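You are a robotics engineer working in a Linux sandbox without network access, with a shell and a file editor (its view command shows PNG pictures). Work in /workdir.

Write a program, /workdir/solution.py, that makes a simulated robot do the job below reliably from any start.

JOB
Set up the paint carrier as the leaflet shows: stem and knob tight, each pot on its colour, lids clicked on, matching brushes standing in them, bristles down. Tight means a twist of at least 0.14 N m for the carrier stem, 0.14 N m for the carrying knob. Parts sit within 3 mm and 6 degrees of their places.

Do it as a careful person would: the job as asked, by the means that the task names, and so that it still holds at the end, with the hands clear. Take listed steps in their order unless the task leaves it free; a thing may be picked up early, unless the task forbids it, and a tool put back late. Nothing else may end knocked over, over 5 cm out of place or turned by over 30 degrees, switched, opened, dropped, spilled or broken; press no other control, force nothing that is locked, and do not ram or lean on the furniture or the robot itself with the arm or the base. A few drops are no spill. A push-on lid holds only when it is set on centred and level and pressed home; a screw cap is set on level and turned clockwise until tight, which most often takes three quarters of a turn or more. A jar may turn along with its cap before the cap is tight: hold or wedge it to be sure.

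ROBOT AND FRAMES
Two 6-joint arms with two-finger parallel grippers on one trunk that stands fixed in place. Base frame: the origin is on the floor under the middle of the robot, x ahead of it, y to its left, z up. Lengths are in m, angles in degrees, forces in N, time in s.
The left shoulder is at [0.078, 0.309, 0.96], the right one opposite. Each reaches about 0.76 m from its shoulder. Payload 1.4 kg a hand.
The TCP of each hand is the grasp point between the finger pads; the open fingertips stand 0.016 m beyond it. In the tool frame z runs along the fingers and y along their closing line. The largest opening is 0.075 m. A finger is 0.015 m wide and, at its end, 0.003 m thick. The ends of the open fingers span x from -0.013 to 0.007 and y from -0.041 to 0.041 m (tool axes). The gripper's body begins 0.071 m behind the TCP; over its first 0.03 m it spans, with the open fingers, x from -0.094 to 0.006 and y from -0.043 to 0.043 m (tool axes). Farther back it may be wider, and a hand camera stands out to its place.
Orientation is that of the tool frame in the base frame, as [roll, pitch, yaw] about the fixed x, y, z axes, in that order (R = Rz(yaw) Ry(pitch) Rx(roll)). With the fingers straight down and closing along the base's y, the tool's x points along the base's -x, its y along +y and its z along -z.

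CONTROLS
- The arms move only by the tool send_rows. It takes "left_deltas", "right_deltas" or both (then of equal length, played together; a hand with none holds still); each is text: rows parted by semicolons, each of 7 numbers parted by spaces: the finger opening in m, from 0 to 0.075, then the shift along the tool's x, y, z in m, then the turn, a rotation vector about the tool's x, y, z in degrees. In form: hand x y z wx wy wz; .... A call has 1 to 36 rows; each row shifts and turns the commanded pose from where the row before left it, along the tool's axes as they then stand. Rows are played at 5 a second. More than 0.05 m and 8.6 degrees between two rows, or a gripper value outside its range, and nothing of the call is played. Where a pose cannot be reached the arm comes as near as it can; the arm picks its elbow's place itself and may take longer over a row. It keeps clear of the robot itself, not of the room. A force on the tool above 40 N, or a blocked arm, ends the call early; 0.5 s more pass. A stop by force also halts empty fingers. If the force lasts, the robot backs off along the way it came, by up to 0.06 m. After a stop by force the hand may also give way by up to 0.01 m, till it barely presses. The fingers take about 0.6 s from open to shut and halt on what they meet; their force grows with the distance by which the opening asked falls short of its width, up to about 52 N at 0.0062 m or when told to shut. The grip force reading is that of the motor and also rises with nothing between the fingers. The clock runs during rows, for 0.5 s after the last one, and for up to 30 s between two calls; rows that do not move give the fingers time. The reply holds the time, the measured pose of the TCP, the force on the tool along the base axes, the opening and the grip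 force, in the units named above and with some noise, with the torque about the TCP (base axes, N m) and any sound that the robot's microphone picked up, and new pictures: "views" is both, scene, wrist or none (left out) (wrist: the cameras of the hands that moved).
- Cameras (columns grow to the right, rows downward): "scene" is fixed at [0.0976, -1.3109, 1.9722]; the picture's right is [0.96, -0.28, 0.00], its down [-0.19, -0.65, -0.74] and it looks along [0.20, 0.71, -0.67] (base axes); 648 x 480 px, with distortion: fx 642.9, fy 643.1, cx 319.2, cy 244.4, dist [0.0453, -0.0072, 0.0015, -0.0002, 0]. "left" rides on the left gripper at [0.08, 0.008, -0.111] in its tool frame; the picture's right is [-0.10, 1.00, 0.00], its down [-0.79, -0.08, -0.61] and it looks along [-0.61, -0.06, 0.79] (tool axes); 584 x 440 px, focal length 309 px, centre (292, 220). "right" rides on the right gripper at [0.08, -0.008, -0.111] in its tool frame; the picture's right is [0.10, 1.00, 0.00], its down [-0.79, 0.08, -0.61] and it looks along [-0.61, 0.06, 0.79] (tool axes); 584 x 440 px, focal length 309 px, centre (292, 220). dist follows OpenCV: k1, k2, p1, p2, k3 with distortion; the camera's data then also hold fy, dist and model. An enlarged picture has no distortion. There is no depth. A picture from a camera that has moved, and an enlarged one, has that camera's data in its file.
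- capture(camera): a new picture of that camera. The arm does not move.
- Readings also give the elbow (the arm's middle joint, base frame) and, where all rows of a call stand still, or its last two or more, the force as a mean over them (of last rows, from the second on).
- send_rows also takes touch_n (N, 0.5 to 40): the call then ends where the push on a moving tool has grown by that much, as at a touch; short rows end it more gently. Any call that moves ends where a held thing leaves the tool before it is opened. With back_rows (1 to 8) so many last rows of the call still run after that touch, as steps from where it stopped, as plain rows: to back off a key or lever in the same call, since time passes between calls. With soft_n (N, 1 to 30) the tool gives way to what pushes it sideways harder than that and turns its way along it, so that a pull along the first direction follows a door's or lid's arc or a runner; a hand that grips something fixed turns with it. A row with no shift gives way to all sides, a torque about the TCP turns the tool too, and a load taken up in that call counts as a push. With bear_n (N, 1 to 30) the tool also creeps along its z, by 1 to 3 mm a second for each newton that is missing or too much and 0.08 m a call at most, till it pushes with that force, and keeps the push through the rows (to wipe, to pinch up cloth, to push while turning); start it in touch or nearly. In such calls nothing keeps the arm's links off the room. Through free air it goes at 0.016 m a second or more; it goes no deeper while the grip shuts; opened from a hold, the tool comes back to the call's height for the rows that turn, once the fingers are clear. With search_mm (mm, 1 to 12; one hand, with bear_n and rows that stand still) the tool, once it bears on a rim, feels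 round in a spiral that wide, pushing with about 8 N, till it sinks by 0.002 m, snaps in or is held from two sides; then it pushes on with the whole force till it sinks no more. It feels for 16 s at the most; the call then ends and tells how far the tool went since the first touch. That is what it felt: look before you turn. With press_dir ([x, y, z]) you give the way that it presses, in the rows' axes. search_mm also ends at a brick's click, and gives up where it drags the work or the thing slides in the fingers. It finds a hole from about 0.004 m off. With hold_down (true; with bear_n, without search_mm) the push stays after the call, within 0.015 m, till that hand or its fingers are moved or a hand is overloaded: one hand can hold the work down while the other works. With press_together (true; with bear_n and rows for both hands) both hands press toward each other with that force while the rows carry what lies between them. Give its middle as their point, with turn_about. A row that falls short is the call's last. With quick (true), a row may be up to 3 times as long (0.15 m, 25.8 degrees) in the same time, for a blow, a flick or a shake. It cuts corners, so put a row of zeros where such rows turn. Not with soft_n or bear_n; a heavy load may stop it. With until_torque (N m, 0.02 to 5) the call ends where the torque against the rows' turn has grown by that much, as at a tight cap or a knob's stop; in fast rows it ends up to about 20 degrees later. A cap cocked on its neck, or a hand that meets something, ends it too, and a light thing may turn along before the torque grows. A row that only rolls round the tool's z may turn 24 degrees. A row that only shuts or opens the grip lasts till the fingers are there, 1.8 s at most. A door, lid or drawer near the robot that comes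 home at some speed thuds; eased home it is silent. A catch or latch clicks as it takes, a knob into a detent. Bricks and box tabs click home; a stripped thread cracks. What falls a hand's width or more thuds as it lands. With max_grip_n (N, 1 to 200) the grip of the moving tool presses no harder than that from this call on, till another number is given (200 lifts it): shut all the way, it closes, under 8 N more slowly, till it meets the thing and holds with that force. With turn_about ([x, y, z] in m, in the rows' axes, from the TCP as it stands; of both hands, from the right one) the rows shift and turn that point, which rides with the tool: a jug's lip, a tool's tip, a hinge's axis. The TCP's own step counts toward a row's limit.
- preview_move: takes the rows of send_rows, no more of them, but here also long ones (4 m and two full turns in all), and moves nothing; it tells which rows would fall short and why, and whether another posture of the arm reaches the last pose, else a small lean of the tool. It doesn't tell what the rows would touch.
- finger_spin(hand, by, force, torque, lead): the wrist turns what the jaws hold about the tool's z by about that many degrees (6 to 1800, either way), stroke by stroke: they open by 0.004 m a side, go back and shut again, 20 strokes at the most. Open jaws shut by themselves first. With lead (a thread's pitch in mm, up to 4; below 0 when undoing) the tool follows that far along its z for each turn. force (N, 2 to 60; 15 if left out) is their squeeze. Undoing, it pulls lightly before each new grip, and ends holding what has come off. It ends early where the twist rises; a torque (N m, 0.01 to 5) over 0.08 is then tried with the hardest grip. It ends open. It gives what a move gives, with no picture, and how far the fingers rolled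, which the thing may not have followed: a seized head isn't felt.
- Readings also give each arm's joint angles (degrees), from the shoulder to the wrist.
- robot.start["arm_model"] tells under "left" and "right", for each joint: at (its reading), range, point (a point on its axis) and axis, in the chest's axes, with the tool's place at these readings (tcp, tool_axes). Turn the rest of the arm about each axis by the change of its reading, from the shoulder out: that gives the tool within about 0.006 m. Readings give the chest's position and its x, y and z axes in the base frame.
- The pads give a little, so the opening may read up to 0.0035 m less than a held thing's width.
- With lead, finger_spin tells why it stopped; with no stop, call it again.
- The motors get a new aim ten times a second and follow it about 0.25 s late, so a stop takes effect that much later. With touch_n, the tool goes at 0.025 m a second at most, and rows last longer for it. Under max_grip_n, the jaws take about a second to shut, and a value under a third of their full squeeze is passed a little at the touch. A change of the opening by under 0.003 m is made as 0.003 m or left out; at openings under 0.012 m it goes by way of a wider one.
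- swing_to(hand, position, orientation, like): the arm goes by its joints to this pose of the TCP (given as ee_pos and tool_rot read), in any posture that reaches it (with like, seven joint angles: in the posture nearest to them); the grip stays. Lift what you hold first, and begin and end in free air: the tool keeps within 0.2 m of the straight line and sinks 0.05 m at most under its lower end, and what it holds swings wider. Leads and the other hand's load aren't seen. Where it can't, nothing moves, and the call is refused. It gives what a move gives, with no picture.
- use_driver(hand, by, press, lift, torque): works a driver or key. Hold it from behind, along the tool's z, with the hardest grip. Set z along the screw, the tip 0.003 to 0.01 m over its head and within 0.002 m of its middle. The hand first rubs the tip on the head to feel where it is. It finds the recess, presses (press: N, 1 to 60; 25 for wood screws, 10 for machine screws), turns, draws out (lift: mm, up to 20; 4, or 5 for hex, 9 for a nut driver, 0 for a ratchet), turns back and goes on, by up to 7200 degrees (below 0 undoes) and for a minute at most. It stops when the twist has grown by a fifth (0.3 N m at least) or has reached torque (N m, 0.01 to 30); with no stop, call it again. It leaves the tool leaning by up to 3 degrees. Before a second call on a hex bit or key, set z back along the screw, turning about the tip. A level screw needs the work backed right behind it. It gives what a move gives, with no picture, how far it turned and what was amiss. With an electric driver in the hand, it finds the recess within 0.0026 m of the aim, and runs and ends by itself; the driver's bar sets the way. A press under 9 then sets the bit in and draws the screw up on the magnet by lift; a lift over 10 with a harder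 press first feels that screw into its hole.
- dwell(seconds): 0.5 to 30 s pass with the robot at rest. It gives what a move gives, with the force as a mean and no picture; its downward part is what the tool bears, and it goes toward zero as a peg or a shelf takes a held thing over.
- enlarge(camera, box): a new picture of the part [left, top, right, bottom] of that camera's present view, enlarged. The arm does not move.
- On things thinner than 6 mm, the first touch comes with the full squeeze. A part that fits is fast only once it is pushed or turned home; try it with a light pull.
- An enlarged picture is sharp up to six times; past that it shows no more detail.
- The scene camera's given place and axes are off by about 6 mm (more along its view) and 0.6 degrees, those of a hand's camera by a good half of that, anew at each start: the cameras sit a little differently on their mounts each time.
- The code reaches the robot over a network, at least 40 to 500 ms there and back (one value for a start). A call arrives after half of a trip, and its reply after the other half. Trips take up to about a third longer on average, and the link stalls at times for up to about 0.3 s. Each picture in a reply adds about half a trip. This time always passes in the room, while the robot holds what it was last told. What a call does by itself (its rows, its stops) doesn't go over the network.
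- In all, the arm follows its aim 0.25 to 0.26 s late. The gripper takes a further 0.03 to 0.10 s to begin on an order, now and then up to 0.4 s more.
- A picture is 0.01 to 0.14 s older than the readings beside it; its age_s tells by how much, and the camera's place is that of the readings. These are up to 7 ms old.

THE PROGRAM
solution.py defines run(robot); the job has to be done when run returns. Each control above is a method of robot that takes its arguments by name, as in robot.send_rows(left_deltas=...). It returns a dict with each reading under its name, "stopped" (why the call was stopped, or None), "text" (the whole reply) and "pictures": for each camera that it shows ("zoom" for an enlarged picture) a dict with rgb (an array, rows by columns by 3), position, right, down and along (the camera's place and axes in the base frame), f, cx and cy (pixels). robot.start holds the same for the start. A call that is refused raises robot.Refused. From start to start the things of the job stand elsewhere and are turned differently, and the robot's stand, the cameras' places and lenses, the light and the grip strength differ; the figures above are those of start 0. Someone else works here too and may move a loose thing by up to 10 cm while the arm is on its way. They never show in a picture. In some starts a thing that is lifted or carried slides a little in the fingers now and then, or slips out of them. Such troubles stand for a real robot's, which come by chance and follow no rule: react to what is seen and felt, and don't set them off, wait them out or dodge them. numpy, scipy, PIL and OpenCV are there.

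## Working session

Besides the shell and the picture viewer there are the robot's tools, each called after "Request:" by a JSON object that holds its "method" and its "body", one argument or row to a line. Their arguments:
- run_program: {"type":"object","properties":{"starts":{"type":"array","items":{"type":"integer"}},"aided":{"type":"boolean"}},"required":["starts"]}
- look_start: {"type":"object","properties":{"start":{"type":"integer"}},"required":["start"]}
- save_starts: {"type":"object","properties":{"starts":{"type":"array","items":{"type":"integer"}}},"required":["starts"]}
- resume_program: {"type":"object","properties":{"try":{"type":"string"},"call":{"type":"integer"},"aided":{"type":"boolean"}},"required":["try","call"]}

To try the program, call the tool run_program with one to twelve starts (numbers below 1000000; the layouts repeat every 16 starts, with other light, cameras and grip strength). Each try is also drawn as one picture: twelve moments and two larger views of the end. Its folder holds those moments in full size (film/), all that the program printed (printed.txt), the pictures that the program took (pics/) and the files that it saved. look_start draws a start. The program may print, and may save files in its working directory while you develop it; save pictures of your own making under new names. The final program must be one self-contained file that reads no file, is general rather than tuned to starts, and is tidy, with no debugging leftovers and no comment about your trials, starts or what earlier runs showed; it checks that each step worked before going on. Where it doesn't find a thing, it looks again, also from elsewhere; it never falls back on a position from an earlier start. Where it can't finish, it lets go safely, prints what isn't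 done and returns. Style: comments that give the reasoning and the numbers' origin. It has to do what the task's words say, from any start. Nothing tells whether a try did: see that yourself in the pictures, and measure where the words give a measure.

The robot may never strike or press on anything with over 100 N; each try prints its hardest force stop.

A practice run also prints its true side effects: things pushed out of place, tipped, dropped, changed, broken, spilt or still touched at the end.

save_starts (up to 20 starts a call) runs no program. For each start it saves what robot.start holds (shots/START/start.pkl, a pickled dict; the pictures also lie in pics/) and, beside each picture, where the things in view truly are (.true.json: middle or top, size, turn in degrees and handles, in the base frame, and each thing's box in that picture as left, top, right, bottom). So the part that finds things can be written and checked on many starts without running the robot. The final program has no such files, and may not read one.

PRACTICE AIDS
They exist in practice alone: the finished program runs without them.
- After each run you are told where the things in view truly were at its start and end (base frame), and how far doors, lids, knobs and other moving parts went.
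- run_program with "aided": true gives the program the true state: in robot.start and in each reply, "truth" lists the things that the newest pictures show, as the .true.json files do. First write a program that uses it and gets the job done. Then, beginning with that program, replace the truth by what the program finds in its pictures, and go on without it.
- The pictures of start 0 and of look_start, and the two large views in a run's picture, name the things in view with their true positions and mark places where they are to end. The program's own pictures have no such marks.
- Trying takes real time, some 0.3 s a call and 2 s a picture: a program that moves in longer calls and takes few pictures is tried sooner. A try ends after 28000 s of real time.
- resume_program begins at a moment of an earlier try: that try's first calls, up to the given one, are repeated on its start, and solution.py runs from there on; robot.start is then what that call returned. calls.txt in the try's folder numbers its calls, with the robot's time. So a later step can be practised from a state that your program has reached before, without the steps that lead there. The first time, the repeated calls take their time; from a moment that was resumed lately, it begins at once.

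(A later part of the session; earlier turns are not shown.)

```bash
cd /workdir; ls; ls dev dev/src; wc -l dev/src/*.py; cat dev/build.sh; cat dev/src/00_head.py dev/src/10_geometry.py
```

```text
dev
pics
runs
shots
solution.py
start0
dev:
__pycache__
basefit.py
basefit2.py
basefit3.py
body.py
build.sh
calls.py
cmp.py
col.py
devlib.py
drops.py
ends.py
errfit.py
errfit2.py
ev.sh
exam.py
final.py
fk1.py
fric.py
full.py
good_032.py
grip.py
hfit.py
insp.py
ld.py
leaf.py
lib0.py
m.png
m2.png
mont.py
n.sh
offw.py
plat.py
poses.pkl
prof.py
proffit.py
proffit2.py
regress.py
relook.py
sc0.png
sc1.png
sc2.png
sc3.png
sol.py
src
steps.py
stiff.py
stray.py
sub.py
summ.py
t_vis.py
tru.py
why.py
wview.py

dev/src:
00_head.py
05_trace.py
10_geometry.py
20_vision.py
30_world.py
35_ground.py
40_arm.py
50_paths.py
60_survey.py
62_strays.py
65_check.py
70_grips.py
80_skills.py
85_screw.py
90_plan.py
     9 dev/src/00_head.py
     1 dev/src/05_trace.py
   240 dev/src/10_geometry.py
   413 dev/src/20_vision.py
   309 dev/src/30_world.py
    89 dev/src/35_ground.py
   217 dev/src/40_arm.py
   138 dev/src/50_paths.py
   101 dev/src/60_survey.py
   168 dev/src/62_strays.py
    69 dev/src/65_check.py
   140 dev/src/70_grips.py
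   255 dev/src/80_skills.py
   126 dev/src/85_screw.py
   191 dev/src/90_plan.py
  2466 total
cd /workdir; cat dev/src/[0-9]*.py > dev/sol.py; grep -v "^ *trace(\|^def trace" dev/sol.py > dev/final.py; python3 -m py_compile dev/final.py
"""Sets up the paint carrier in the leaflet's order: stem, knob, pots, lids, brushes.

The arms' readings are off by more than the parts' clearances, so everything is steered by the
hand cameras.  The outline of each part is fitted to the pictures, and one filter learns from
these fits both where the parts are and how each arm errs.  work() then repeats one cycle: choose
the next step from what is believed, do it, and check it by sight, touch or sound.  A step that
does not work out raises a Setback; the hands are freed and the step is planned anew.
"""

import collections
import itertools

import cv2
import numpy as np
from scipy.linalg import block_diag
from scipy.optimize import linear_sum_assignment
from scipy.spatial.distance import cdist
from scipy.spatial.transform import Rotation

MM = 0.001
DEG = np.pi / 180
UP = np.array([0.0, 0.0, 1.0])


# ======================================================================================
# Poses.  A pose is a 4 x 4 matrix, a twist is (rotation vector, shift).  Most helpers
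# also take stacks of them.
# ======================================================================================

def shift(vector):
    vector = np.asarray(vector, float)
    pose = np.tile(np.eye(4), vector.shape[:-1] + (1, 1))
    pose[..., :3, 3] = vector
    return pose


def turn(axis, angle):
    """Rotation about the axis 'x', 'y' or 'z'."""
    angle = np.asarray(angle, float)
    i, j = {"x": (1, 2), "y": (2, 0), "z": (0, 1)}[axis]
    pose = np.tile(np.eye(4), angle.shape + (1, 1))
    pose[..., i, i] = pose[..., j, j] = np.cos(angle)
    pose[..., j, i] = np.sin(angle)
    pose[..., i, j] = -np.sin(angle)
    return pose


inverse = np.linalg.inv


def place_of(pose):
    return pose[..., :3, 3]


def length(vector):
    return np.sqrt(np.sum(np.square(vector), axis=-1))


def unit(vector):
    return vector / np.maximum(length(vector), 1e-12)[..., None]


def wrap(angle):
    return (angle + np.pi) % (2 * np.pi) - np.pi


def heading(vector):
    return np.arctan2(vector[..., 1], vector[..., 0])


def apply(pose, points):
    """Points (n x 3) of the pose's own frame, in the outer frame."""
    return points @ np.swapaxes(pose[..., :3, :3], -1, -2) + pose[..., None, :3, 3]


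def raised(pose, height):
    return shift(np.multiply.outer(height, UP)) @ pose


def nudge(pose, twist):
    """The pose turned about its own origin and shifted, both in the outer axes."""
    twist = np.asarray(twist, float)
    out = shift(place_of(pose) + twist[..., 3:])
    out[..., :3, :3] = Rotation.from_rotvec(twist[..., :3]).as_matrix() @ pose[..., :3, :3]
    return out


def difference(goal, pose):
    """The twist that nudges pose onto goal."""
    spin = Rotation.from_matrix(goal[..., :3, :3] @ np.swapaxes(pose[..., :3, :3], -1, -2))
    return np.concatenate([spin.as_rotvec(), place_of(goal) - place_of(pose)], axis=-1)


def lever(offset):
    """Matrix that carries a twist over to a point at this offset on the same body."""
    out = np.eye(6)
    out[3:, :3] = np.cross(offset, np.eye(3))
    return out


def tilt_of(pose):
    return np.arccos(np.clip(pose[2, 2], -1, 1))


def aligned(pose, axis):
    """The pose turned the shortest way till its z lies along axis."""
    cross = np.cross(pose[:3, 2], axis)
    angle = np.arctan2(length(cross), pose[:3, 2] @ axis)
    return nudge(pose, np.r_[unit(cross) * angle, 0, 0, 0])


def tool_pose(position, yaw, lean):
    """Tool with a level closing line that faces yaw (camera behind) and leans forward."""
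    return shift(position) @ turn("z", yaw) @ turn("y", np.pi - np.asarray(lean))


def circle(radius, height, count):
    angle = np.arange(count) * 2 * np.pi / count
    return np.c_[radius * np.cos(angle), radius * np.sin(angle), np.full(count, height)]


def corners(low, high):
    return np.array(list(itertools.product(*zip(low, high))), float)


# ======================================================================================
# The robot's build.  Link lengths and ranges are those of robot.start["arm_model"], put
# in closed form; the hand's outline is measured in enlarged pictures of it.
# ======================================================================================

SIDES = {"left": 1, "right": -1}
SHOULDER_OUT, UPPER_ARM, WRIST_LINK = 0.020, 0.264, 0.074
FOREARM = np.array([-0.060, 0.0, 0.245])
WRIST_TO_TCP = np.array([0.044, 0.0, 0.1663])
# The elbow is straight at 14 degrees; near that, forces reckoned from the motors mean nothing.
JOINT_LOW = np.array([-148, -88, 27, -88, 2, -118]) * DEG
JOINT_HIGH = np.array([173, 118, 175, 88, 178, 118]) * DEG

# A finger from tip to root: tool z, tool x of its front edge, thickness.
FINGER = np.array([[16, -6, 3], [0, -19, 6], [-20, -35, 11], [-42, -56, 19], [-52, -75, 24],
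                   [-58, -96, 24], [-70, -96, 24]]) * MM
FINGER_BACK = 0.007
WIDE_OPEN = 0.075
BAR_POSE, BAR_SIZE = shift([0.0, 0.0, 0.845]), (0.32, 0.92, 0.07)


def shoulder(sign):
    return np.array([0.06, 0.3 * sign, 0.96])


def link_frames(sign, joints):
    """Frames after each of the six joints, and that of the tool."""
    q = np.moveaxis(joints, -1, 0)
    steps = [shift(shoulder(sign)) @ turn("z", -sign * q[0]),
             shift([SHOULDER_OUT, 0, 0]) @ turn("y", q[1]),
             shift([0, 0, UPPER_ARM]) @ turn("y", q[2]),
             shift(FOREARM) @ turn("y", q[3]),
             shift([0, 0, WRIST_LINK]) @ turn("x", -sign * (q[4] - np.pi / 2)),
             turn("z", -sign * q[5]),
             shift(WRIST_TO_TCP)]
    return list(itertools.accumulate(steps, np.matmul))


def forward(sign, joints):
    return link_frames(sign, joints)[-1]


def joints_for(sign, pose):
    """Joint angles (elbow up) for a tool pose.  Out of reach, the elbow leaves its range."""
    wrist = place_of(pose) - pose[..., :3, :3] @ WRIST_TO_TCP - shoulder(sign)
    swing = heading(wrist)
    axes = turn("z", -swing) @ pose
    pitch = np.arctan2(axes[..., 0, 2], axes[..., 2, 2]) % (2 * np.pi)
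    sideways = np.arcsin(np.clip(axes[..., 1, 2], -1, 1))
    roll = np.arctan2(axes[..., 1, 0], axes[..., 1, 1])
    out = length(wrist[..., :2]) - SHOULDER_OUT - WRIST_LINK * np.sin(pitch)
    high = wrist[..., 2] - WRIST_LINK * np.cos(pitch)
    fore = length(FOREARM)
    cosine = (out ** 2 + high ** 2 - UPPER_ARM ** 2 - fore ** 2) / (2 * UPPER_ARM * fore)
    bend = np.arccos(np.clip(cosine, -1, 1))
    upper = np.arctan2(out, high) - np.arctan2(fore * np.sin(bend), UPPER_ARM + fore * np.cos(bend))
    elbow = bend + np.arctan2(-FOREARM[0], FOREARM[2])
    return np.stack([-sign * swing, upper, elbow, pitch - upper - elbow,
                     np.pi / 2 + sign * sideways, -sign * roll], axis=-1)


def joint_room(joints):
    """The least angle that any joint has left to its end."""
    return np.minimum(joints - JOINT_LOW, JOINT_HIGH - joints).min(axis=-1)


def joint_axes(sign, joints):
    """A point on each joint's axis, the axis, and the tool's pose."""
    frames = link_frames(sign, joints)
    columns = zip(frames, (2, 1, 1, 1, 0, 2), (-sign, 1, 1, 1, -sign, -sign))
    axes = np.array([frame[:3, column] * way for frame, column, way in columns])
    return place_of(np.array(frames[:6])), axes, frames[6]


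def weight_torques(sign, joints):
    """Rough torques of the arm's own weight; only their pattern matters, for the sag."""
    at, axes, tool = joint_axes(sign, joints)
    torques = np.zeros(6)
    for centre, kilograms, carriers in (((at[1] + at[2]) / 2, 1.5, 2), ((at[2] + at[3]) / 2, 1.0, 3),
                                        (at[4], 0.5, 4), (at[4] + 0.06 * tool[:3, 2], 1.1, 5)):
        moments = np.cross(centre - at[:carriers], -9.81 * kilograms * UP)
        torques[:carriers] += np.sum(axes[:carriers] * moments, axis=1)
    return torques


def finger_section(z):
    """Front edge and thickness of a finger at this tool z."""
    return [np.interp(-z, -FINGER[:, 0], FINGER[:, column]) for column in (1, 2)]


def hand_balls(sign, opening):
    """The hand as balls (x, y, z, radius) in the tool frame: fingers, body, camera."""
    balls = []
    for z in np.array([14.5, 8, 1, -7, -16, -26, -37, -49, -62]) * MM:
        front, thick = finger_section(z)
        count = 2 + int((FINGER_BACK - front - thick) / max(0.8 * thick, 0.008))
        for x in np.linspace(FINGER_BACK - 0.4 * thick, front + 0.5 * thick, count):
            balls += [(x, way * (opening + thick) / 2, z, thick / 2) for way in (1, -1)]
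    balls += [(x, y, -0.079, 0.011) for x in np.linspace(-0.086, -0.002, 5)
              for y in np.linspace(-0.035, 0.035, 5)]
    balls += [(-0.044, 0, z, 0.032) for z in (-0.11, -0.135, -0.16, -0.185)]
    balls += [(x, 0.008 * sign, -0.122, 0.009) for x in (0.0, 0.02, 0.04, 0.06)]
    balls += [(-0.080, 0, -0.098, 0.018), (0.087, 0.009 * sign, -0.120, 0.018)]
    return np.array(balls)


def link_balls(sign, joints):
    """Centres and radii of balls round the upper arm, forearm and wrist motors."""
    frames = link_frames(sign, joints)
    centres = [apply(frames[1], np.linspace([0, 0, 0.04], [0, 0, UPPER_ARM], 5)),
               apply(frames[2], np.linspace([FOREARM[0], 0, 0], FOREARM, 6)),
               apply(frames[3], np.array([[-0.045, 0, 0.04], [-0.045, 0, WRIST_LINK],
                                          [-0.075, 0, WRIST_LINK]]))]
    return np.concatenate(centres, axis=-2), np.full(14, 0.04)


def hand_blocks(opening):
    """Convex pieces of the hand (corner points, tool frame) that its own camera sees."""
    blocks = [corners([-0.094, -0.045, -0.087], [0.007, 0.045, -0.066])]
    for way, pair in itertools.product((1, -1), zip(FINGER, FINGER[1:])):
        blocks.append(np.vstack([corners([front, way * opening / 2, z],
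                                         [FINGER_BACK, way * (opening / 2 + thick), z])
                                 for z, front, thick in pair]))
    return blocks
```

```bash
cd /workdir; cat dev/src/20_vision.py
```

```text
# ======================================================================================
# The kit.  Every part is a solid of revolution; its frame sits at the middle of its
# foot (a brush: at the tip of the bristles) with z along the axis.  Sizes are in mm and
# come from outlines fitted to enlarged pictures of the parts.
# ======================================================================================

# Colour classes.  The paints are in the order of the wells, anticlockwise from above.
RED, YELLOW, GREEN, BLUE, PURPLE, ORANGE, WOOD, WHITE, TRAY, OTHER, GREY = range(11)
# Which classes pass for which colour.  Metal, or white in the shade, may be any grey.
PASSES = np.eye(11, dtype=bool)
PASSES[GREY, [WHITE, TRAY, OTHER]] = True
PAINTS = (RED, YELLOW, GREEN, BLUE, PURPLE)
PAINT_NAMES = dict(zip(PAINTS, ("red", "yellow", "green", "blue", "purple")))

# Convex bodies as rings (radius, height).
PROFILES = {
    "base": [(102.3, 0), (104, 1.7), (104, 27), (103, 28)],
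    "stem": [(12.5, 0), (14, 1.5), (14, 83), (13, 84)],
    "knob": [(11, 0), (14.5, 0.9), (17.4, 3.5), (19.4, 7.5), (20, 12), (20, 20), (19.3, 24),
             (17.1, 27.5), (13.8, 29.9), (10, 30.6)],
    "pot": [(23.6, 0), (24, 0.4), (24, 52.8), (23.3, 54)],
    "lid": [(27.3, 0), (27.3, 15.2), (26.5, 16)],
    "brush": [(3, 0), (4.5, 4), (5, 10), (5.3, 33.5), (5.4, 100), (4.8, 132), (3.4, 135), (0.5, 136)],
}
PROFILES = {kind: np.array(rings, float) * MM for kind, rings in PROFILES.items()}
BASE_TOP, WELL_FLOOR, WELL_CIRCLE = 0.028, 0.012, 0.068
WELL_MOUTH = (0.0247, 0.0270)
WELL_SPOT = (0.0169, 0.0122)
POT_MOUTH = (0.0225, 0.054)
LID_HOLE = (0.0063, 0.0105)
STUD = (0.004, 0.014)
UNDERSIDE_RINGS = {"stem": [0.0047], "knob": [0.0047], "pot": [0.0228], "lid": [0.0271, 0.025, 0.0078, 0.0063]}
FERRULE = (0.016, 0.035)
LID_SEAT, POT_FLOOR = 0.041, 0.004
TRAY_FLOOR, TRAY_RIM = 0.004, 0.013
LEAFLET_SIZE = (0.425, 0.31, 0.08)      # an A3 sheet and the prop behind it
REST_STATIONS, REST_SIZE = (0.038, 0.108), (0.008, 0.022, 0.040)


def well_centre(paint):
    angle = paint * 2 * np.pi / len(PAINTS)
    return WELL_CIRCLE * np.array([np.cos(angle), np.sin(angle), 0.0])


class Part:
    """One part of the kit and what is believed about it."""

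    def __init__(self, kind, colour):
        self.kind, self.colour = kind, colour
        self.radius, self.height = PROFILES[kind].max(axis=0)
        self.well = colour if colour in PAINTS else None
        self.state = "lost"     # lost, loose, held or fitted
        self.pose = None        # loose: in the world; held: in the hand's camera; fitted: in the base
        self.misses = 0         # pictures in a row that should have shown it and did not
        self.fast = False       # screwed tight, clicked on, or in a seat that needs neither
        self.searches = 0       # how often it had to be looked for
        self.tried = []         # the arms and grips that have been chosen for it

    def __str__(self):
        return f"{PAINT_NAMES[self.colour]} {self.kind}" if self.colour in PAINTS else self.kind

    def has_seat(self):
        """The lids are all alike, so each gets a seat only when it is picked for one."""
        return self.kind != "lid" or self.well is not None

    def seat(self, well=None):
        """Where the leaflet has this part, in the base's frame."""
        if self.kind in ("stem", "knob"):
            return shift(UP * (BASE_TOP + (self.kind == "knob") * PROFILES["stem"][-1, 1]))
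        height = WELL_FLOOR + {"pot": 0.0, "lid": LID_SEAT, "brush": POT_FLOOR}[self.kind]
        return shift(well_centre(self.well if well is None else well) + height * UP)

    def solids(self, pose):
        out = [Cylinder(pose, self.radius, self.height)]
        if self.kind in ("base", "stem"):
            out.append(Cylinder(pose @ shift(UP * self.height), *STUD))
        return out

    def middle(self, pose):
        return place_of(pose) + pose[..., :3, 2] * self.height / 2

    def lowest(self, pose):
        return pose[2, 3] + np.min(PROFILES[self.kind] @ [-np.sin(tilt_of(pose)), pose[2, 2]])

    def skin(self, pose):
        """Points on the part's surface, about 0.012 m apart."""
        heights = np.linspace(0, self.height, 2 + int(self.height / 0.012))
        return apply(pose, np.vstack([circle(self.radius, z, 4 + int(self.radius / 0.0025)) for z in heights]))

    def balls(self, pose):
        points = self.skin(pose)
        return np.c_[points, np.zeros(len(points))]


class Cylinder:
    def __init__(self, pose, radius, height):
        self.into = inverse(pose @ shift(UP * height / 2))
        self.radius, self.half = radius, height / 2

    def distance(self, points):
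        p = apply(self.into, points)
        side, end = np.hypot(p[..., 0], p[..., 1]) - self.radius, np.abs(p[..., 2]) - self.half
        return np.hypot(np.maximum(side, 0), np.maximum(end, 0)) + np.minimum(np.maximum(side, end), 0)

    def hides(self, eye, points):
        """Which sight lines from the eye to the points pass through it (or within 1.5 mm)."""
        start = apply(self.into, eye[None])[0]
        way = apply(self.into, points) - start + 1e-9
        square = way[:, 0] ** 2 + way[:, 1] ** 2
        nearest = -(way[:, :2] @ start[:2]) / square
        chord = nearest ** 2 - (start[:2] @ start[:2] - (self.radius + 0.0015) ** 2) / square
        half_chord = np.sqrt(np.maximum(chord, 0))
        ends = (np.array([[-self.half], [self.half]]) - start[2]) / way[:, 2]
        enter = np.maximum(np.maximum(nearest - half_chord, ends.min(axis=0)), 0)
        leave = np.minimum(np.minimum(nearest + half_chord, ends.max(axis=0)), 0.997)
        return enter < leave


class Box:
    def __init__(self, pose, size):
        self.into, self.half = inverse(pose), np.asarray(size) / 2

    def distance(self, points):
        out = np.abs(apply(self.into, points)) - self.half
        return length(np.maximum(out, 0)) + np.minimum(out.max(axis=-1), 0)

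    def hides(self, eye, points):
        start = apply(self.into, eye[None])[0]
        way = apply(self.into, points) - start + 1e-9
        ends = np.array([(-self.half - start) / way, (self.half - start) / way])
        return np.maximum(ends.min(axis=0).max(axis=1), 0) < np.minimum(ends.max(axis=0).min(axis=1), 1)


class Balls:
    def __init__(self, centres, radii):
        self.centres, self.radii = centres, radii

    def distance(self, points):
        gaps = cdist(points.reshape(-1, 3), self.centres) - self.radii
        return gaps.min(axis=1).reshape(points.shape[:-1])

    def hides(self, eye, points):
        ways, centres = points - eye, self.centres - eye
        share = np.clip(ways @ centres.T / np.sum(ways ** 2, axis=1)[:, None], 0, 1)
        return np.any(length(share[..., None] * ways[:, None] - centres) < self.radii, axis=1)


# ======================================================================================
# Vision.  A part is measured by laying its predicted outline on the edges in a picture.
# ======================================================================================

def colour_cast(rgb):
    """The table's colour in a whole hand-camera picture, scaled to a green of 1.

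    The gripper's body fills the lower edge and is neutral grey, which takes out the
    camera's cast well enough to tell the bright neutral pixels from the pale blue trays."""
    body = np.median(rgb[385:430, 150:400].reshape(-1, 3), axis=0) + 1.0
    small = cv2.resize(rgb, None, fx=0.25, fy=0.25, interpolation=cv2.INTER_AREA).reshape(-1, 3)
    ratio = small / body
    neutral = (ratio.max(axis=1) > 1.6) & (np.ptp(ratio, axis=1) < 0.14 * ratio.max(axis=1))
    white = np.median(small[neutral], axis=0) if neutral.mean() > 0.03 else body * [1.02, 1, 0.95]
    return white / white[1]


def classify(rgb):
    """Colour class of each pixel of a balanced picture (the table at 0.7).  The limits lie
    in the gaps between the kit's clusters of hue and saturation."""
    hue, saturation, value = cv2.split(cv2.cvtColor(rgb, cv2.COLOR_RGB2HSV))
    label = np.full(hue.shape, OTHER, np.uint8)
    label[(saturation < 0.15) & (value > 0.33)] = WHITE
    for colour, low, high, least, darkest in (
            (TRAY, 185, 226, 0.15, 0.25), (WOOD, 18, 50, 0.17, 0.2), (RED, -20, 10, 0.35, 0.08),
            (ORANGE, 10, 23, 0.45, 0.2), (ORANGE, 10, 30, 0.63, 0.2), (YELLOW, 41, 65, 0.42, 0.2),
            (YELLOW, 33, 65, 0.65, 0.08), (GREEN, 95, 165, 0.3, 0.06), (BLUE, 216, 244, 0.46, 0.08),
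            (BLUE, 224, 244, 0.25, 0.2), (PURPLE, 250, 300, 0.3, 0.08)):
        label[((hue - low) % 360 < high - low) & (saturation > least) & (value > darkest)] = colour
    return label


class Picture:
    """A hand camera's picture, balanced and classified, with the hand masked out."""

    def __init__(self, shot, white, tool_in_camera, opening):
        self.f = shot["f"]
        self.centre = np.array([shot["cx"], shot["cy"]]) - 0.5
        self.rgb = cv2.GaussianBlur((shot["rgb"] * (0.7 / white)).astype(np.float32), (0, 0), 0.8)
        self.label = classify(self.rgb)
        blocks = [apply(tool_in_camera, block) for block in hand_blocks(opening)]
        self.above_palm, self.free = self.outside(blocks[:1]), self.outside(blocks)

    def outside(self, blocks):
        """Mask of the pixels that miss these convex blocks, by 1.5 mm at the fingertips."""
        mask = np.ones(self.label.shape, np.uint8)
        for block in blocks:
            cv2.fillConvexPoly(mask, cv2.convexHull(self.project(block).astype(np.int32)), 0)
        rim = 2 * int(round(self.f / 100)) + 1
        return cv2.erode(mask, np.ones((rim, rim), np.uint8), borderValue=0)

    def grey(self):
        return np.clip(230 * self.rgb.mean(axis=2), 0, 255).astype(np.uint8)

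    def project(self, points):
        """Pixels of points given in the camera's frame."""
        return self.centre + self.f * points[..., :2] / np.maximum(points[..., 2:], 0.005)

    def rays(self, pixels):
        slopes = (np.asarray(pixels, float) - self.centre) / self.f
        return np.concatenate([slopes, np.ones(slopes.shape[:-1] + (1,))], axis=-1)

    @staticmethod
    def at(image, pixels):
        columns = np.clip(np.rint(pixels[..., 0]), 0, image.shape[1] - 1).astype(int)
        return image[np.clip(np.rint(pixels[..., 1]), 0, image.shape[0] - 1).astype(int), columns]


class Outline:
    """The contours of a rigid group of parts, as points that a picture can be asked about.

    members: (part, its pose in the group's frame).  in_the_way: solids in the camera's frame.
    The camera looks in between the fingers, so these hide nothing of a part that they hold."""

    def __init__(self, members, in_the_way, held=False):
        self.members, self.in_the_way, self.held = members, in_the_way, held

    @staticmethod
    def silhouette(rings, pose, colour, spacing):
        """Points on the silhouette of a convex body, spacing (an angle) apart."""
        cloud = apply(pose, np.vstack([circle(radius, height, 72) for radius, height in rings]))
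        facing = aligned(np.eye(4), unit(cloud.mean(axis=0)))[:3, :3]
        seen = cloud @ facing
        flat = seen[:, :2] / np.maximum(seen[:, 2:], 0.005)
        hull = cv2.convexHull((1000 * flat).astype(np.float32), returnPoints=False)[:, 0]
        loop = cloud[np.r_[hull, hull[0]]]
        along = np.r_[0, np.cumsum(length(np.diff(unit(loop), axis=0)))]
        stations = np.linspace(0, along[-1], int(np.clip(along[-1] / spacing, 16, 200)), endpoint=False)
        points, ahead = (np.column_stack([np.interp(s, along, column) for column in loop.T])
                         for s in (stations, stations + 1e-4))
        outward = np.cross(ahead - points, points)
        outward *= np.sign(outward @ -cloud.mean(axis=0))[:, None]
        return points, outward, np.full(len(points), colour)

    @staticmethod
    def rim(size, pose, colour, colour_inside, spacing, mouth=None):
        """Points on a circular edge that faces the camera, as far as they show through mouth."""
        eye = place_of(inverse(pose))
        count = int(np.clip(2 * np.pi * size[0] / length(eye) / spacing, 10, 90))
        points = circle(*size, count)
        shown = np.full(count, eye[2] - size[1] > 0.15 * length(eye))
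        if mouth is not None:
            passing = points + (eye - points) * (mouth[1] - size[1]) / (eye[2] - size[1])
            shown &= length(passing[:, :2]) < mouth[0] - 0.002
        tangents = np.cross(UP, points[shown]) @ pose[:3, :3].T
        points = apply(pose, points[shown])
        outward = np.cross(points, tangents) * (1 if colour_inside else -1)
        return points, outward, np.full(len(points), colour)

    def curves(self, part, pose, spacing):
        points, outward, colour = self.silhouette(PROFILES[part.kind], pose, part.colour, spacing)
        if part.kind == "brush":
            # The bristles have the colour of wood; the shiny ferrule has none of its own.
            section = np.searchsorted(FERRULE, apply(inverse(pose), points)[:, 2])
            colour[section == 0] = WOOD
            points, outward, colour = points[section != 1], outward[section != 1], colour[section != 1]
        yield points, outward, colour
        if part.kind == "base":
            filled = {other.well for other, _ in self.members}
            for paint in set(PAINTS) - filled:
                well = pose @ shift(well_centre(paint))
                yield self.rim(WELL_MOUTH, well, WOOD, False, spacing)
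                yield self.rim(WELL_SPOT, well, paint, True, spacing, WELL_MOUTH)
        elif part.kind == "pot":
            yield self.rim(POT_MOUTH, pose, part.colour, True, spacing)
        elif part.kind == "lid":
            yield self.rim(LID_HOLE, pose, WHITE, False, spacing, (0.018, part.height))

    def points(self, picture, pose):
        """Visible contour points (camera frame), their normals in the picture, the colour on
        their inner side, and the share of the contour that is visible."""
        placed = [(part, pose @ local) for part, local in self.members]
        solids = [(part, solid) for part, at in placed for solid in part.solids(at)]
        shown = picture.above_palm if self.held else picture.free
        found, total = [], 0
        for part, at in placed:
            points, outward, colour = map(np.concatenate, zip(*self.curves(part, at, 4.0 / picture.f)))
            total += len(points)
            keep = np.flatnonzero((points[:, 2] > 0.02) & (picture.at(shown, picture.project(points)) > 0))
            for solid in self.in_the_way + [solid for owner, solid in solids if owner is not part]:
                keep = keep[~solid.hides(np.zeros(3), points[keep])]
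            found.append((points[keep], outward[keep], colour[keep]))
        points, outward, colour = map(np.concatenate, zip(*found))
        return points, unit(outward[:, :2]), colour, len(points) / total

    def slide(self, picture, pose, spread):
        """Rough fit: slides the outline over the picture to where the colours agree best.
        spread is the covariance of the pose.  Gives the agreement (0 to 1) and the new pose."""
        points, normal, colour, _ = self.points(picture, pose)
        if len(points) < 8:
            return 0.0, pose
        every = 1 + len(points) // 160
        points, normal, colour = points[::every], normal[::every], colour[::every]
        moves = pixel_motion(picture, np.tile(points.mean(axis=0), (2, 1)), np.eye(2), pose)
        doubt = moves @ spread @ moves.T + 0.5 * np.eye(2)
        reach = np.clip(3 * np.sqrt(np.diag(doubt)), 3, 110)
        step = max(1.0, reach.max() / 18)
        axes = [step * np.arange(-(r // step), r // step + 1) for r in reach]
        offsets = np.stack(np.meshgrid(*axes), axis=-1).reshape(-1, 2)
        pixels = picture.project(points) + offsets[:, None]
        sides = np.array([pixels + way * (1.5 + step / 2) * normal for way in (-1, 1)])
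        inner, outer = PASSES[colour, picture.at(picture.label, sides)]
        # In front of its own colour, a part shows only by its brightness.
        contrast = np.ptp(picture.at(picture.rgb[..., 1], sides), axis=0)
        agreement = np.mean(inner * np.where(outer, np.clip(8 * contrast, 0.3, 0.6), 1.0), axis=1)
        best = np.argmax(agreement - 0.003 * np.sum(offsets @ inverse(doubt) * offsets, axis=1))
        return agreement[best], nudge(pose, spread @ moves.T @ np.linalg.solve(doubt, offsets[best]))

    def fit(self, pictures, guess, spread):
        """The match of the outline to the edges of all pictures, or None."""
        _, pose = self.slide(pictures[0], guess, spread)
        if length(place_of(pose) - place_of(guess)) > 0.004:
            _, pose = self.slide(pictures[0], pose, spread / 9)
        return self.refine(pictures, pose, guess, spread, (6.0, 4.0, 2.5, 2.0))

    def refine(self, pictures, pose, guess, spread, reaches):
        """Fine fit in rounds, each of which seeks the edges within so many pixels."""
        stiffness = inverse(spread)
        for reach in reaches:
            rows, gaps, scale, total = [], [], [], 0
            for picture in pictures:
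                points, normal, colour, _ = self.points(picture, pose)
                if len(points):
                    zoom = np.sqrt(picture.f / pictures[0].f)
                    gap, valid = self.edges(picture, picture.project(points), normal, colour, reach, zoom)
                    rows.append(pixel_motion(picture, points, normal, pose)[valid])
                    gaps.append(gap[valid])
                    scale.append(np.full(valid.sum(), zoom * reach / 3.5))
                    total += len(points)
            if sum(map(len, gaps)) < 8:
                return None
            rows, gaps, scale = map(np.concatenate, (rows, gaps, scale))
            twist, pull = np.zeros(6), stiffness @ difference(guess, pose)
            for softness in (3, 1.5, 1, 1):
                # Cauchy weights; an edge point is good to about 0.6 px, neighbours not independent.
                weight = 1 / (1 + ((gaps - rows @ twist) / (softness * scale)) ** 2) / 0.6 ** 2
                information = (rows.T * weight) @ rows
                twist = np.linalg.solve(information + stiffness, (rows.T * weight) @ gaps + pull)
            pose, left = nudge(pose, twist), gaps - rows @ twist
        return Match(pose, information, (rows.T * weight) @ left, np.sum(np.abs(left) < 2 * scale) / total, total)

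    def edges(self, picture, pixels, normal, colour, reach, zoom):
        """Distance along each normal to the nearest clear edge with the right colour inside.
        An enlarged picture is probed in steps that are zoom times as long."""
        offsets = 0.5 * np.arange(-int(2 * reach) - 6, int(2 * reach) + 7)
        probes = (pixels[:, None] + zoom * normal[:, None] * offsets[:, None]).astype(np.float32)
        rgb = cv2.remap(picture.rgb, probes[..., 0], probes[..., 1], cv2.INTER_CUBIC,
                        borderMode=cv2.BORDER_REPLICATE)
        contrast = length(np.gradient(rgb, 0.5, axis=1))
        label = picture.at(picture.label, probes)
        # A held part mirrors the dark hand.
        own = PASSES[colour[:, None], label] | self.held & (label == OTHER)
        before, here, after = contrast[:, 5:-7], contrast[:, 6:-6], contrast[:, 7:-5]
        score = np.sqrt(np.minimum(here, 0.15)) * np.exp(-0.5 * (offsets[6:-6] / reach) ** 2)
        score *= (here >= before) & (here > after) & (here > 0.015 * zoom) & (own[:, :-12] | own[:, 2:-10])
        score *= np.where(label[:, 11:-1] == colour[:, None], 0.45, 1.0)
        index = np.arange(len(pixels)), score.argmax(axis=1)
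        bend = np.minimum(before[index] - 2 * here[index] + after[index], -1e-9)
        gap = offsets[6 + index[1]] + 0.25 * np.clip((before[index] - after[index]) / bend, -1, 1)
        return zoom * gap, score[index] > 0


class StrayOutline(Outline):
    """The outline of a part that may lie anyhow, with the marks that tell its two ends apart."""

    def curves(self, part, pose, spacing):
        curves = list(super().curves(part, pose, spacing))
        curves += [self.rim((radius, 0.0), pose @ turn("x", np.pi), part.colour, False, spacing)
                   for radius in UNDERSIDE_RINGS.get(part.kind, ())]
        if part.kind == "stem":
            stud = self.silhouette([(STUD[0], part.height), (STUD[0], part.height + STUD[1])], pose, GREY, spacing)
            shown = ~part.solids(pose)[0].hides(np.zeros(3), stud[0])
            curves.append([column[shown] for column in stud])
        return [(points, outward, np.where(colour == WHITE, GREY, colour)) for points, outward, colour in curves]


class Match:
    """A fitted pose (camera frame), what the edges alone say about a twist of it (information
    and gradient), the share of the outline's points that lie on an edge, and their count."""

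    def __init__(self, pose, information, gradient, support, count):
        self.pose, self.information, self.gradient = pose, information, gradient
        self.support, self.count = support, count

    def shared_errors(self, part, focal):
        """Covariance of the errors that all edge points have in common.  Sheen (0.1 mm) and blur
        (0.2 px) change the seeming size, and so the depth; the round knob hardly shows its tilt."""
        sight = part.middle(self.pose)
        depth = sight * (0.002 + (0.1 * MM + 0.2 * length(sight) / focal) / max(part.radius, 0.025))
        tilt = {"base": 0.2, "knob": 4.0}.get(part.kind, 0.7) * DEG
        to_foot = lever(place_of(self.pose) - sight)
        return to_foot @ block_diag(np.eye(3) * tilt ** 2,
                                    np.eye(3) * (0.0012 * length(sight)) ** 2 + np.outer(depth, depth)) @ to_foot.T


def best_of(matches):
    return max(filter(None, matches), key=lambda match: match.support, default=None)


def pixel_motion(picture, points, directions, pose):
    """How far each point's pixel moves along its direction for a twist of the pose."""
    slope = np.c_[directions, -np.sum(directions * points[:, :2], axis=1) / points[:, 2]]
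    slope *= picture.f / points[:, 2:]
    return np.c_[np.cross(points - place_of(pose), slope), slope]
```

```bash
cd /workdir; cat dev/src/30_world.py
```

```text
# ======================================================================================
# What is where.  The arms' readings are off by millimetres and degrees, so one Kalman
# filter holds both the errors of the two arms and the places of the parts, and every
# picture refines both.  Its frame is the base frame, lifted so that the table is z = 0.
# ======================================================================================

USUAL_TABLE_HEIGHT = 0.74       # first guess only: the filter measures the height
SIGHT = 0.5                     # farther off, a brush is under 7 pixels wide

# The unknowns of one arm: joint zeros, sag (per N m, joints 2 to 5), scale of the gear
# play, twist of the arm's foot, twist of the camera on its mount, and a leftover twist
# of the tool that is drawn anew for each picture.  Means and spreads come from fitting
# this model to views of the carrier base, widened to cover the errors in the data sheet.
ZERO, SAG, PLAY, FOOT, MOUNT, LEFTOVER = (slice(a, b) for a, b in
                                          ((0, 6), (6, 10), (10, 11), (11, 17), (17, 23), (23, 29)))
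ARM_MEAN = np.r_[np.zeros(6), np.array([0.04, -0.03, 0.28, 0.1]) * DEG, 1.0, np.zeros(18)]
ARM_SPREAD = np.r_[np.array([0.4, 0.4, 0.4, 2.5, 2.5, 2.5, 0.03, 0.05, 0.15, 0.4]) * DEG, 0.25,
                   [0.6 * DEG] * 3, [9 * MM] * 3, [0.25 * DEG] * 3, [2.2 * MM] * 3,
                   [0.15 * DEG] * 3, [0.7 * MM] * 3]
PLAY_BY_TRAVEL = np.array([0.12, 0.04, 0.0, 0.01, 0.055, 0.04]) * DEG
PLAY_BY_WEIGHT = np.array([0.0, 0.0, 0.0, 0.15, 0.12, 0.0]) * DEG


def level_spread(xy, z=0.0, yaw=0.0, tilt=0.0):
    """Covariance of a twist from standard deviations."""
    return np.diag(np.square([tilt, tilt, yaw, xy, xy, z]))


def into_axes(pose, spread):
    """A twist's covariance, from outer axes into those of the pose."""
    both = block_diag(pose[:3, :3], pose[:3, :3])
    return both.T @ spread @ both


class World:
    def __init__(self):
        self.base, self.stem, self.knob = Part("base", WOOD), Part("stem", WOOD), Part("knob", ORANGE)
        self.pots = [Part("pot", paint) for paint in PAINTS]
        self.lids = [Part("lid", WHITE) for _ in PAINTS]
        self.brushes = [Part("brush", paint) for paint in PAINTS]
        self.parts = [self.base, self.stem, self.knob] + self.pots + self.lids + self.brushes
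        self.sought = {self.base}       # if one of these is missing, each picture is searched for it
        self.surveyed = self.inspected = False
        self.arms, self.ground = [], Ground()
        # The bar that carries the two arms; the leaflet and the brush rests join it once seen.
        self.fixtures = [Box(raised(BAR_POSE, -USUAL_TABLE_HEIGHT), BAR_SIZE)]
        size = len(ARM_MEAN)
        self.slot = {side: slice(i * size, (i + 1) * size) for i, side in enumerate(SIDES)}
        self.slot.update({part: slice(2 * size + 6 * i, 2 * size + 6 * i + 6)
                          for i, part in enumerate(self.parts)})
        self.errors = {side: ARM_MEAN.copy() for side in SIDES}
        self.spread = np.diag(np.r_[ARM_SPREAD, ARM_SPREAD, np.zeros(6 * len(self.parts))] ** 2)
        heights = [FOOT.stop - 1, size + FOOT.stop - 1]
        self.spread[np.ix_(heights, heights)] += 0.02 ** 2

    # ---- the parts -------------------------------------------------------------------

    def fitted(self):
        return [part for part in self.parts if part.state == "fitted"]

    def members(self, part):
        """What is rigidly joined to this part.  The brushes stand loosely, so they never are."""
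        riders = [rider for rider in self.fitted() if part is self.base and rider.fast and rider.kind != "brush"]
        return [(part, np.eye(4))] + [(rider, rider.pose) for rider in riders]

    def pose_of(self, part):
        return self.base.pose @ part.pose if part.state == "fitted" else part.pose

    def seat_of(self, part):
        return self.base.pose @ part.seat()

    def solids(self, without=(), frame=np.eye(4)):
        """All parts that are not in a hand.  A lost part counts where it was last seen."""
        return [solid for part in self.parts
                if part.pose is not None and part.state != "held" and part not in without
                for solid in part.solids(inverse(frame) @ self.pose_of(part))]

    def loosen(self, part, xy, yaw):
        """Note that a part may have been pushed about."""
        self.spread[self.slot[part], self.slot[part]] += level_spread(xy, yaw=yaw)

    def put(self, part, pose, spread):
        """Start afresh on a loose part."""
        slot = self.slot[part]
        self.spread[slot, :] = self.spread[:, slot] = 0.0
        self.spread[slot, slot] = spread
        part.state, part.pose, part.misses, part.fast = "loose", pose, 0, False

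    def lose(self, part, pose):
        """Note that a part is somewhere near this pose, and no longer sure to be the right way up."""
        part.state, part.pose = "lost", pose
        self.sought.discard(part)

    # ---- the filter ------------------------------------------------------------------

    def begin_picture(self, arm):
        """Forget the last picture's leftover twist, and let the arm's model drift a little,
        as it fits only locally."""
        slot = self.slot[arm.side]
        fresh = slice(slot.start + LEFTOVER.start, slot.stop)
        self.spread[fresh, :] = self.spread[:, fresh] = 0.0
        self.errors[arm.side][LEFTOVER] = 0.0
        drift = np.zeros(len(ARM_MEAN))
        drift[FOOT], drift[LEFTOVER] = [0.01 * DEG] * 3 + [0.08 * MM] * 3, ARM_SPREAD[LEFTOVER]
        self.spread[slot, slot] += np.diag(drift ** 2)

    def sensitivity(self, arm, part):
        """How the part's pose in the camera changes with each unknown of the filter."""
        errors, step = self.errors[arm.side], 1e-5
        camera = arm.camera()
        moves = difference(arm.camera(errors + step * np.eye(len(errors))), camera).T / step
        out = np.zeros((6, len(self.spread)))
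        out[:, self.slot[arm.side]] = -lever(place_of(part.pose) - place_of(camera)) @ moves
        out[:, self.slot[part]] = np.eye(6)
        return block_diag(camera[:3, :3], camera[:3, :3]).T @ out

    def absorb(self, arm, part, match):
        """Kalman update with a fitted outline."""
        strength, directions = np.linalg.eigh(match.information)
        root = np.sqrt(np.maximum(strength, 1.0))
        rows = root[:, None] * directions.T
        surprise = (directions.T @ match.gradient / root
                    - rows @ difference(inverse(arm.camera()) @ part.pose, match.pose))
        noise = rows @ match.shared_errors(part, arm.focal) @ rows.T + np.eye(6)
        return self.update(rows @ self.sensitivity(arm, part), surprise, noise)

    def ground_part(self, part):
        """Kalman update with the fact that a loose part rests on the table or on a tray."""
        lowest, floor = part.lowest(part.pose), self.ground.height(part.middle(part.pose))
        link = np.eye(len(self.spread))[[self.slot[part].stop - 1]]
        if floor < TRAY_RIM and lowest - floor < 0.7 * TRAY_FLOOR:
            self.update(link, np.array([floor - lowest]), np.array([[(0.3 * MM) ** 2]]))

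    def update(self, link, surprise, noise):
        """False, and no change, if the measurement is too surprising."""
        expected = inverse(link @ self.spread @ link.T + noise)
        if surprise @ expected @ surprise > 12 + 3 * len(surprise):
            return False
        gain = self.spread @ link.T @ expected
        change = gain @ surprise
        self.spread -= gain @ link @ self.spread
        self.spread = (self.spread + self.spread.T) / 2
        for side in SIDES:
            self.errors[side] += change[self.slot[side]]
        for part in self.parts:
            if part.state == "loose":
                part.pose = nudge(part.pose, change[self.slot[part]])
        return True

    # ---- pictures --------------------------------------------------------------------

    def outline(self, arm, members):
        """The outline of these parts, with all that may stand between them and this camera."""
        camera, own = arm.camera(), [part for part, _ in members]
        in_the_way = self.solids(own, camera) + [other.body(camera) for other in self.arms if other is not arm]
        if arm.holding is not None:
            in_the_way += arm.holding.solids(arm.holding.pose)
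        orderly = own[0] in self.sought or own[0].state == "fitted"
        return (Outline if orderly else StrayOutline)(members, in_the_way)

    def observe(self, arm, pictures):
        """Take in the pictures from one camera pose.  Gives the parts that they confirm."""
        self.begin_picture(arm)
        eye = place_of(arm.camera())
        loose = sorted((part for part in self.parts if part.state == "loose"),
                       key=lambda part: length(place_of(part.pose) - eye) - part.radius)
        seen = [part for part in loose if self.track(arm, pictures, part)]
        seen += [arm.holding] if arm.holding is not None and self.check_load(arm, pictures) else []
        return seen + [part for part in self.parts if part in self.sought and part not in seen
                       and (part.state == "lost" or part.state == "loose" and part.misses)
                       and self.discover(arm, pictures[0], part)]

    def check_load(self, arm, pictures):
        """Measure how the held part lies in the fingers.  Between two flat pads it can slide
        along them and swivel about the closing line, and hardly move otherwise.  It counts as
        having slid only if its outline fits clearly better elsewhere."""
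        part, tool = arm.holding, inverse(arm.mount())
        outline = Outline([(part, np.eye(4))], self.solids(frame=arm.camera()), held=True)

        def spread_for(slide):
            spread = np.diag(np.square([0.7 * DEG, slide * DEG / MM, 0.7 * DEG, slide, min(slide, 1.5 * MM), slide]))
            to_foot = lever(place_of(part.pose) - place_of(tool))
            return to_foot @ into_axes(arm.mount(), spread) @ to_foot.T

        spread = spread_for(arm.load_doubt)
        match = outline.refine(pictures, part.pose, part.pose, spread, (2 + 2 * arm.load_doubt / MM, 2.5, 2.0))
        to_beat = max(match.support + 0.1, 0.8) if match and match.support > 0.6 else 0.65
        for swivel in (0, 10, -10, 20, -20, 30, -30) if to_beat < 0.9 else ():
            rival = outline.fit(pictures, tool @ turn("y", swivel * DEG) @ arm.mount() @ part.pose, spread_for(5 * MM))
            if rival and rival.support > to_beat:
                match, spread, to_beat = rival, spread_for(8 * MM), rival.support + 0.03
        if match is None or match.support < 0.5:
            return False
        gain = spread @ inverse(spread + match.shared_errors(part, arm.focal))
        change = gain @ difference(match.pose, part.pose)
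        trace("load", "%.2f" % match.support, *((change / np.repeat([DEG, MM], 3),) if length(change[3:]) > MM else ()))
        part.pose, arm.load_doubt = nudge(part.pose, change), 0.3 * MM
        return True

    def track(self, arm, pictures, part):
        """Measure a loose part where it is expected; count a miss if it is not there."""
        camera = arm.camera()
        guess = inverse(camera) @ part.pose
        outline = self.outline(arm, self.members(part))
        points, _, _, shown = outline.points(pictures[0], guess)
        least_points, least_share = (50, 0.05) if part is self.base else (16, 0.45 if part in self.sought else 0.25)
        if len(points) < least_points or shown < least_share or length(place_of(guess)) - part.radius > SIGHT:
            return False
        link = self.sensitivity(arm, part)
        spread = 2 * link @ self.spread @ link.T + level_spread(1.5 * MM, 1.5 * MM, 1.5 * DEG, 1.5 * DEG)
        # Only the base shows its yaw, and a fit catches a yaw that is off by a few degrees at most.
        steps = int(2 * np.sqrt(np.diag(self.spread)[self.slot[part]][2]) / (5 * DEG)) * (part is self.base)
        match = best_of(outline.fit(pictures, guess @ turn("z", 5 * DEG * step), spread)
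                        for step in range(-steps, steps + 1))
        if match and match.support > 0.55:
            for _ in range(2):
                if self.absorb(arm, part, match):
                    part.misses = 0
                    return True
                self.loosen(part, 0.01, 10 * DEG)
        part.misses += 1
        return False

    def discover(self, arm, picture, part):
        """Search the whole picture for a part."""
        camera = arm.camera()
        outline = self.outline(arm, self.members(part))
        blind = np.sqrt(np.diag(self.spread)[self.slot[arm.side]][FOOT][-1])
        spread = into_axes(camera, level_spread(0.004 + 0.15 * part.radius, 0.002 + blind, 6 * DEG,
                                                1.5 * DEG + 2 * blind))
        slid = sorted((outline.slide(picture, inverse(camera) @ pose, spread)
                       for pose in self.guesses(camera, picture, part)), key=lambda item: -item[0])
        matches = [outline.fit([picture], pose, spread) for agreement, pose in slid[:3] if agreement > 0.25]
        match = best_of(match for match in matches if match and self.convincing(outline, picture, part, match)
                        and self.vacant(part, camera @ match.pose))
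        if match is None:
            return False
        before = part.state, part.pose, part.misses, self.spread.copy()
        self.put(part, resting(part, camera @ match.pose),
                 level_spread(0.03, 0.0 if part is self.base else 0.003, 20 * DEG))
        if self.absorb(arm, part, match):
            return True
        part.state, part.pose, part.misses, self.spread = before
        return False

    @staticmethod
    def convincing(outline, picture, part, match):
        points, _, colour, shown = outline.points(picture, match.pose)
        if part.kind == "base":
            return match.support > 0.65 and shown > 0.3 and len(set(colour) & set(PAINTS)) >= 2
        return match.support > 0.72 and shown > 0.65 and len(points) >= 16

    def others(self, part):
        """The solids that a sighting of this part must not be explained by."""
        return self.fixtures + self.solids([other for other in self.parts if other.state == "lost"]
                                           + [member for member, _ in self.members(part)])

    def vacant(self, part, pose):
        middle = part.middle(pose)[None]
        return all(solid.distance(middle)[0] > min(part.radius, part.height / 2) / 2 for solid in self.others(part))

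    def guesses(self, camera, picture, part):
        """Resting poses that could explain the patches of the part's colour."""
        known = self.others(part)
        eye = place_of(camera)
        for pixels in patches(picture, part):
            rays = picture.rays(pixels) @ camera[:3, :3].T
            if rays[:, 2].max() > -0.1:
                continue
            middle = {"base": BASE_TOP, "brush": 0.014}.get(part.kind, part.height / 2 + 0.003)
            points = eye + rays * ((middle - eye[2]) / rays[:, 2:])
            centre = np.median(points, axis=0)
            area = len(pixels) * (apply(inverse(camera), centre[None])[0, 2] / picture.f) ** 2
            if not (0.3 < area / (2 * part.radius * max(part.height, part.radius)) < 5
                    and centre[0] > 0.1 and length(centre - eye) - part.radius < SIGHT):
                continue
            if part is not self.base and any(solid.hides(eye, centre[None])[0] for solid in known):
                continue
            if part is self.base:
                yield from shift(centre - middle * UP) @ turn("z", np.arange(0, 360, 12) * DEG)
            elif part.kind == "brush":
                along = heading(np.linalg.svd(points - centre, full_matrices=False)[2][0])
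                for yaw in (along, along + np.pi):
                    yield shift(centre) @ turn("z", yaw) @ turn("y", np.pi / 2) @ shift(-0.085 * UP)
            else:
                yield shift(centre - part.height / 2 * UP)


def patches(picture, part):
    """Pixels of each connected patch that could be this part."""
    mask = ((picture.label == part.colour) & (picture.free > 0)).astype(np.uint8)
    mask = cv2.morphologyEx(mask, cv2.MORPH_OPEN, np.ones((3, 3), np.uint8))
    count, index, stats, _ = cv2.connectedComponentsWithStats(mask, connectivity=4)
    for i in range(1, count):
        if stats[i, cv2.CC_STAT_AREA] > 80:
            yield np.argwhere(index == i)[:, ::-1]


def resting(part, pose):
    """The nearest pose in which the part rests on the table or on a tray."""
    if part.kind == "brush":
        pose = aligned(pose, unit(pose[:3, 2] * [1, 1, 0]))
        pose[2, 3] = 0.016
    else:
        pose = aligned(pose, UP)
        pose[2, 3] = 0.0 if part.kind == "base" else 0.003
    return pose
```

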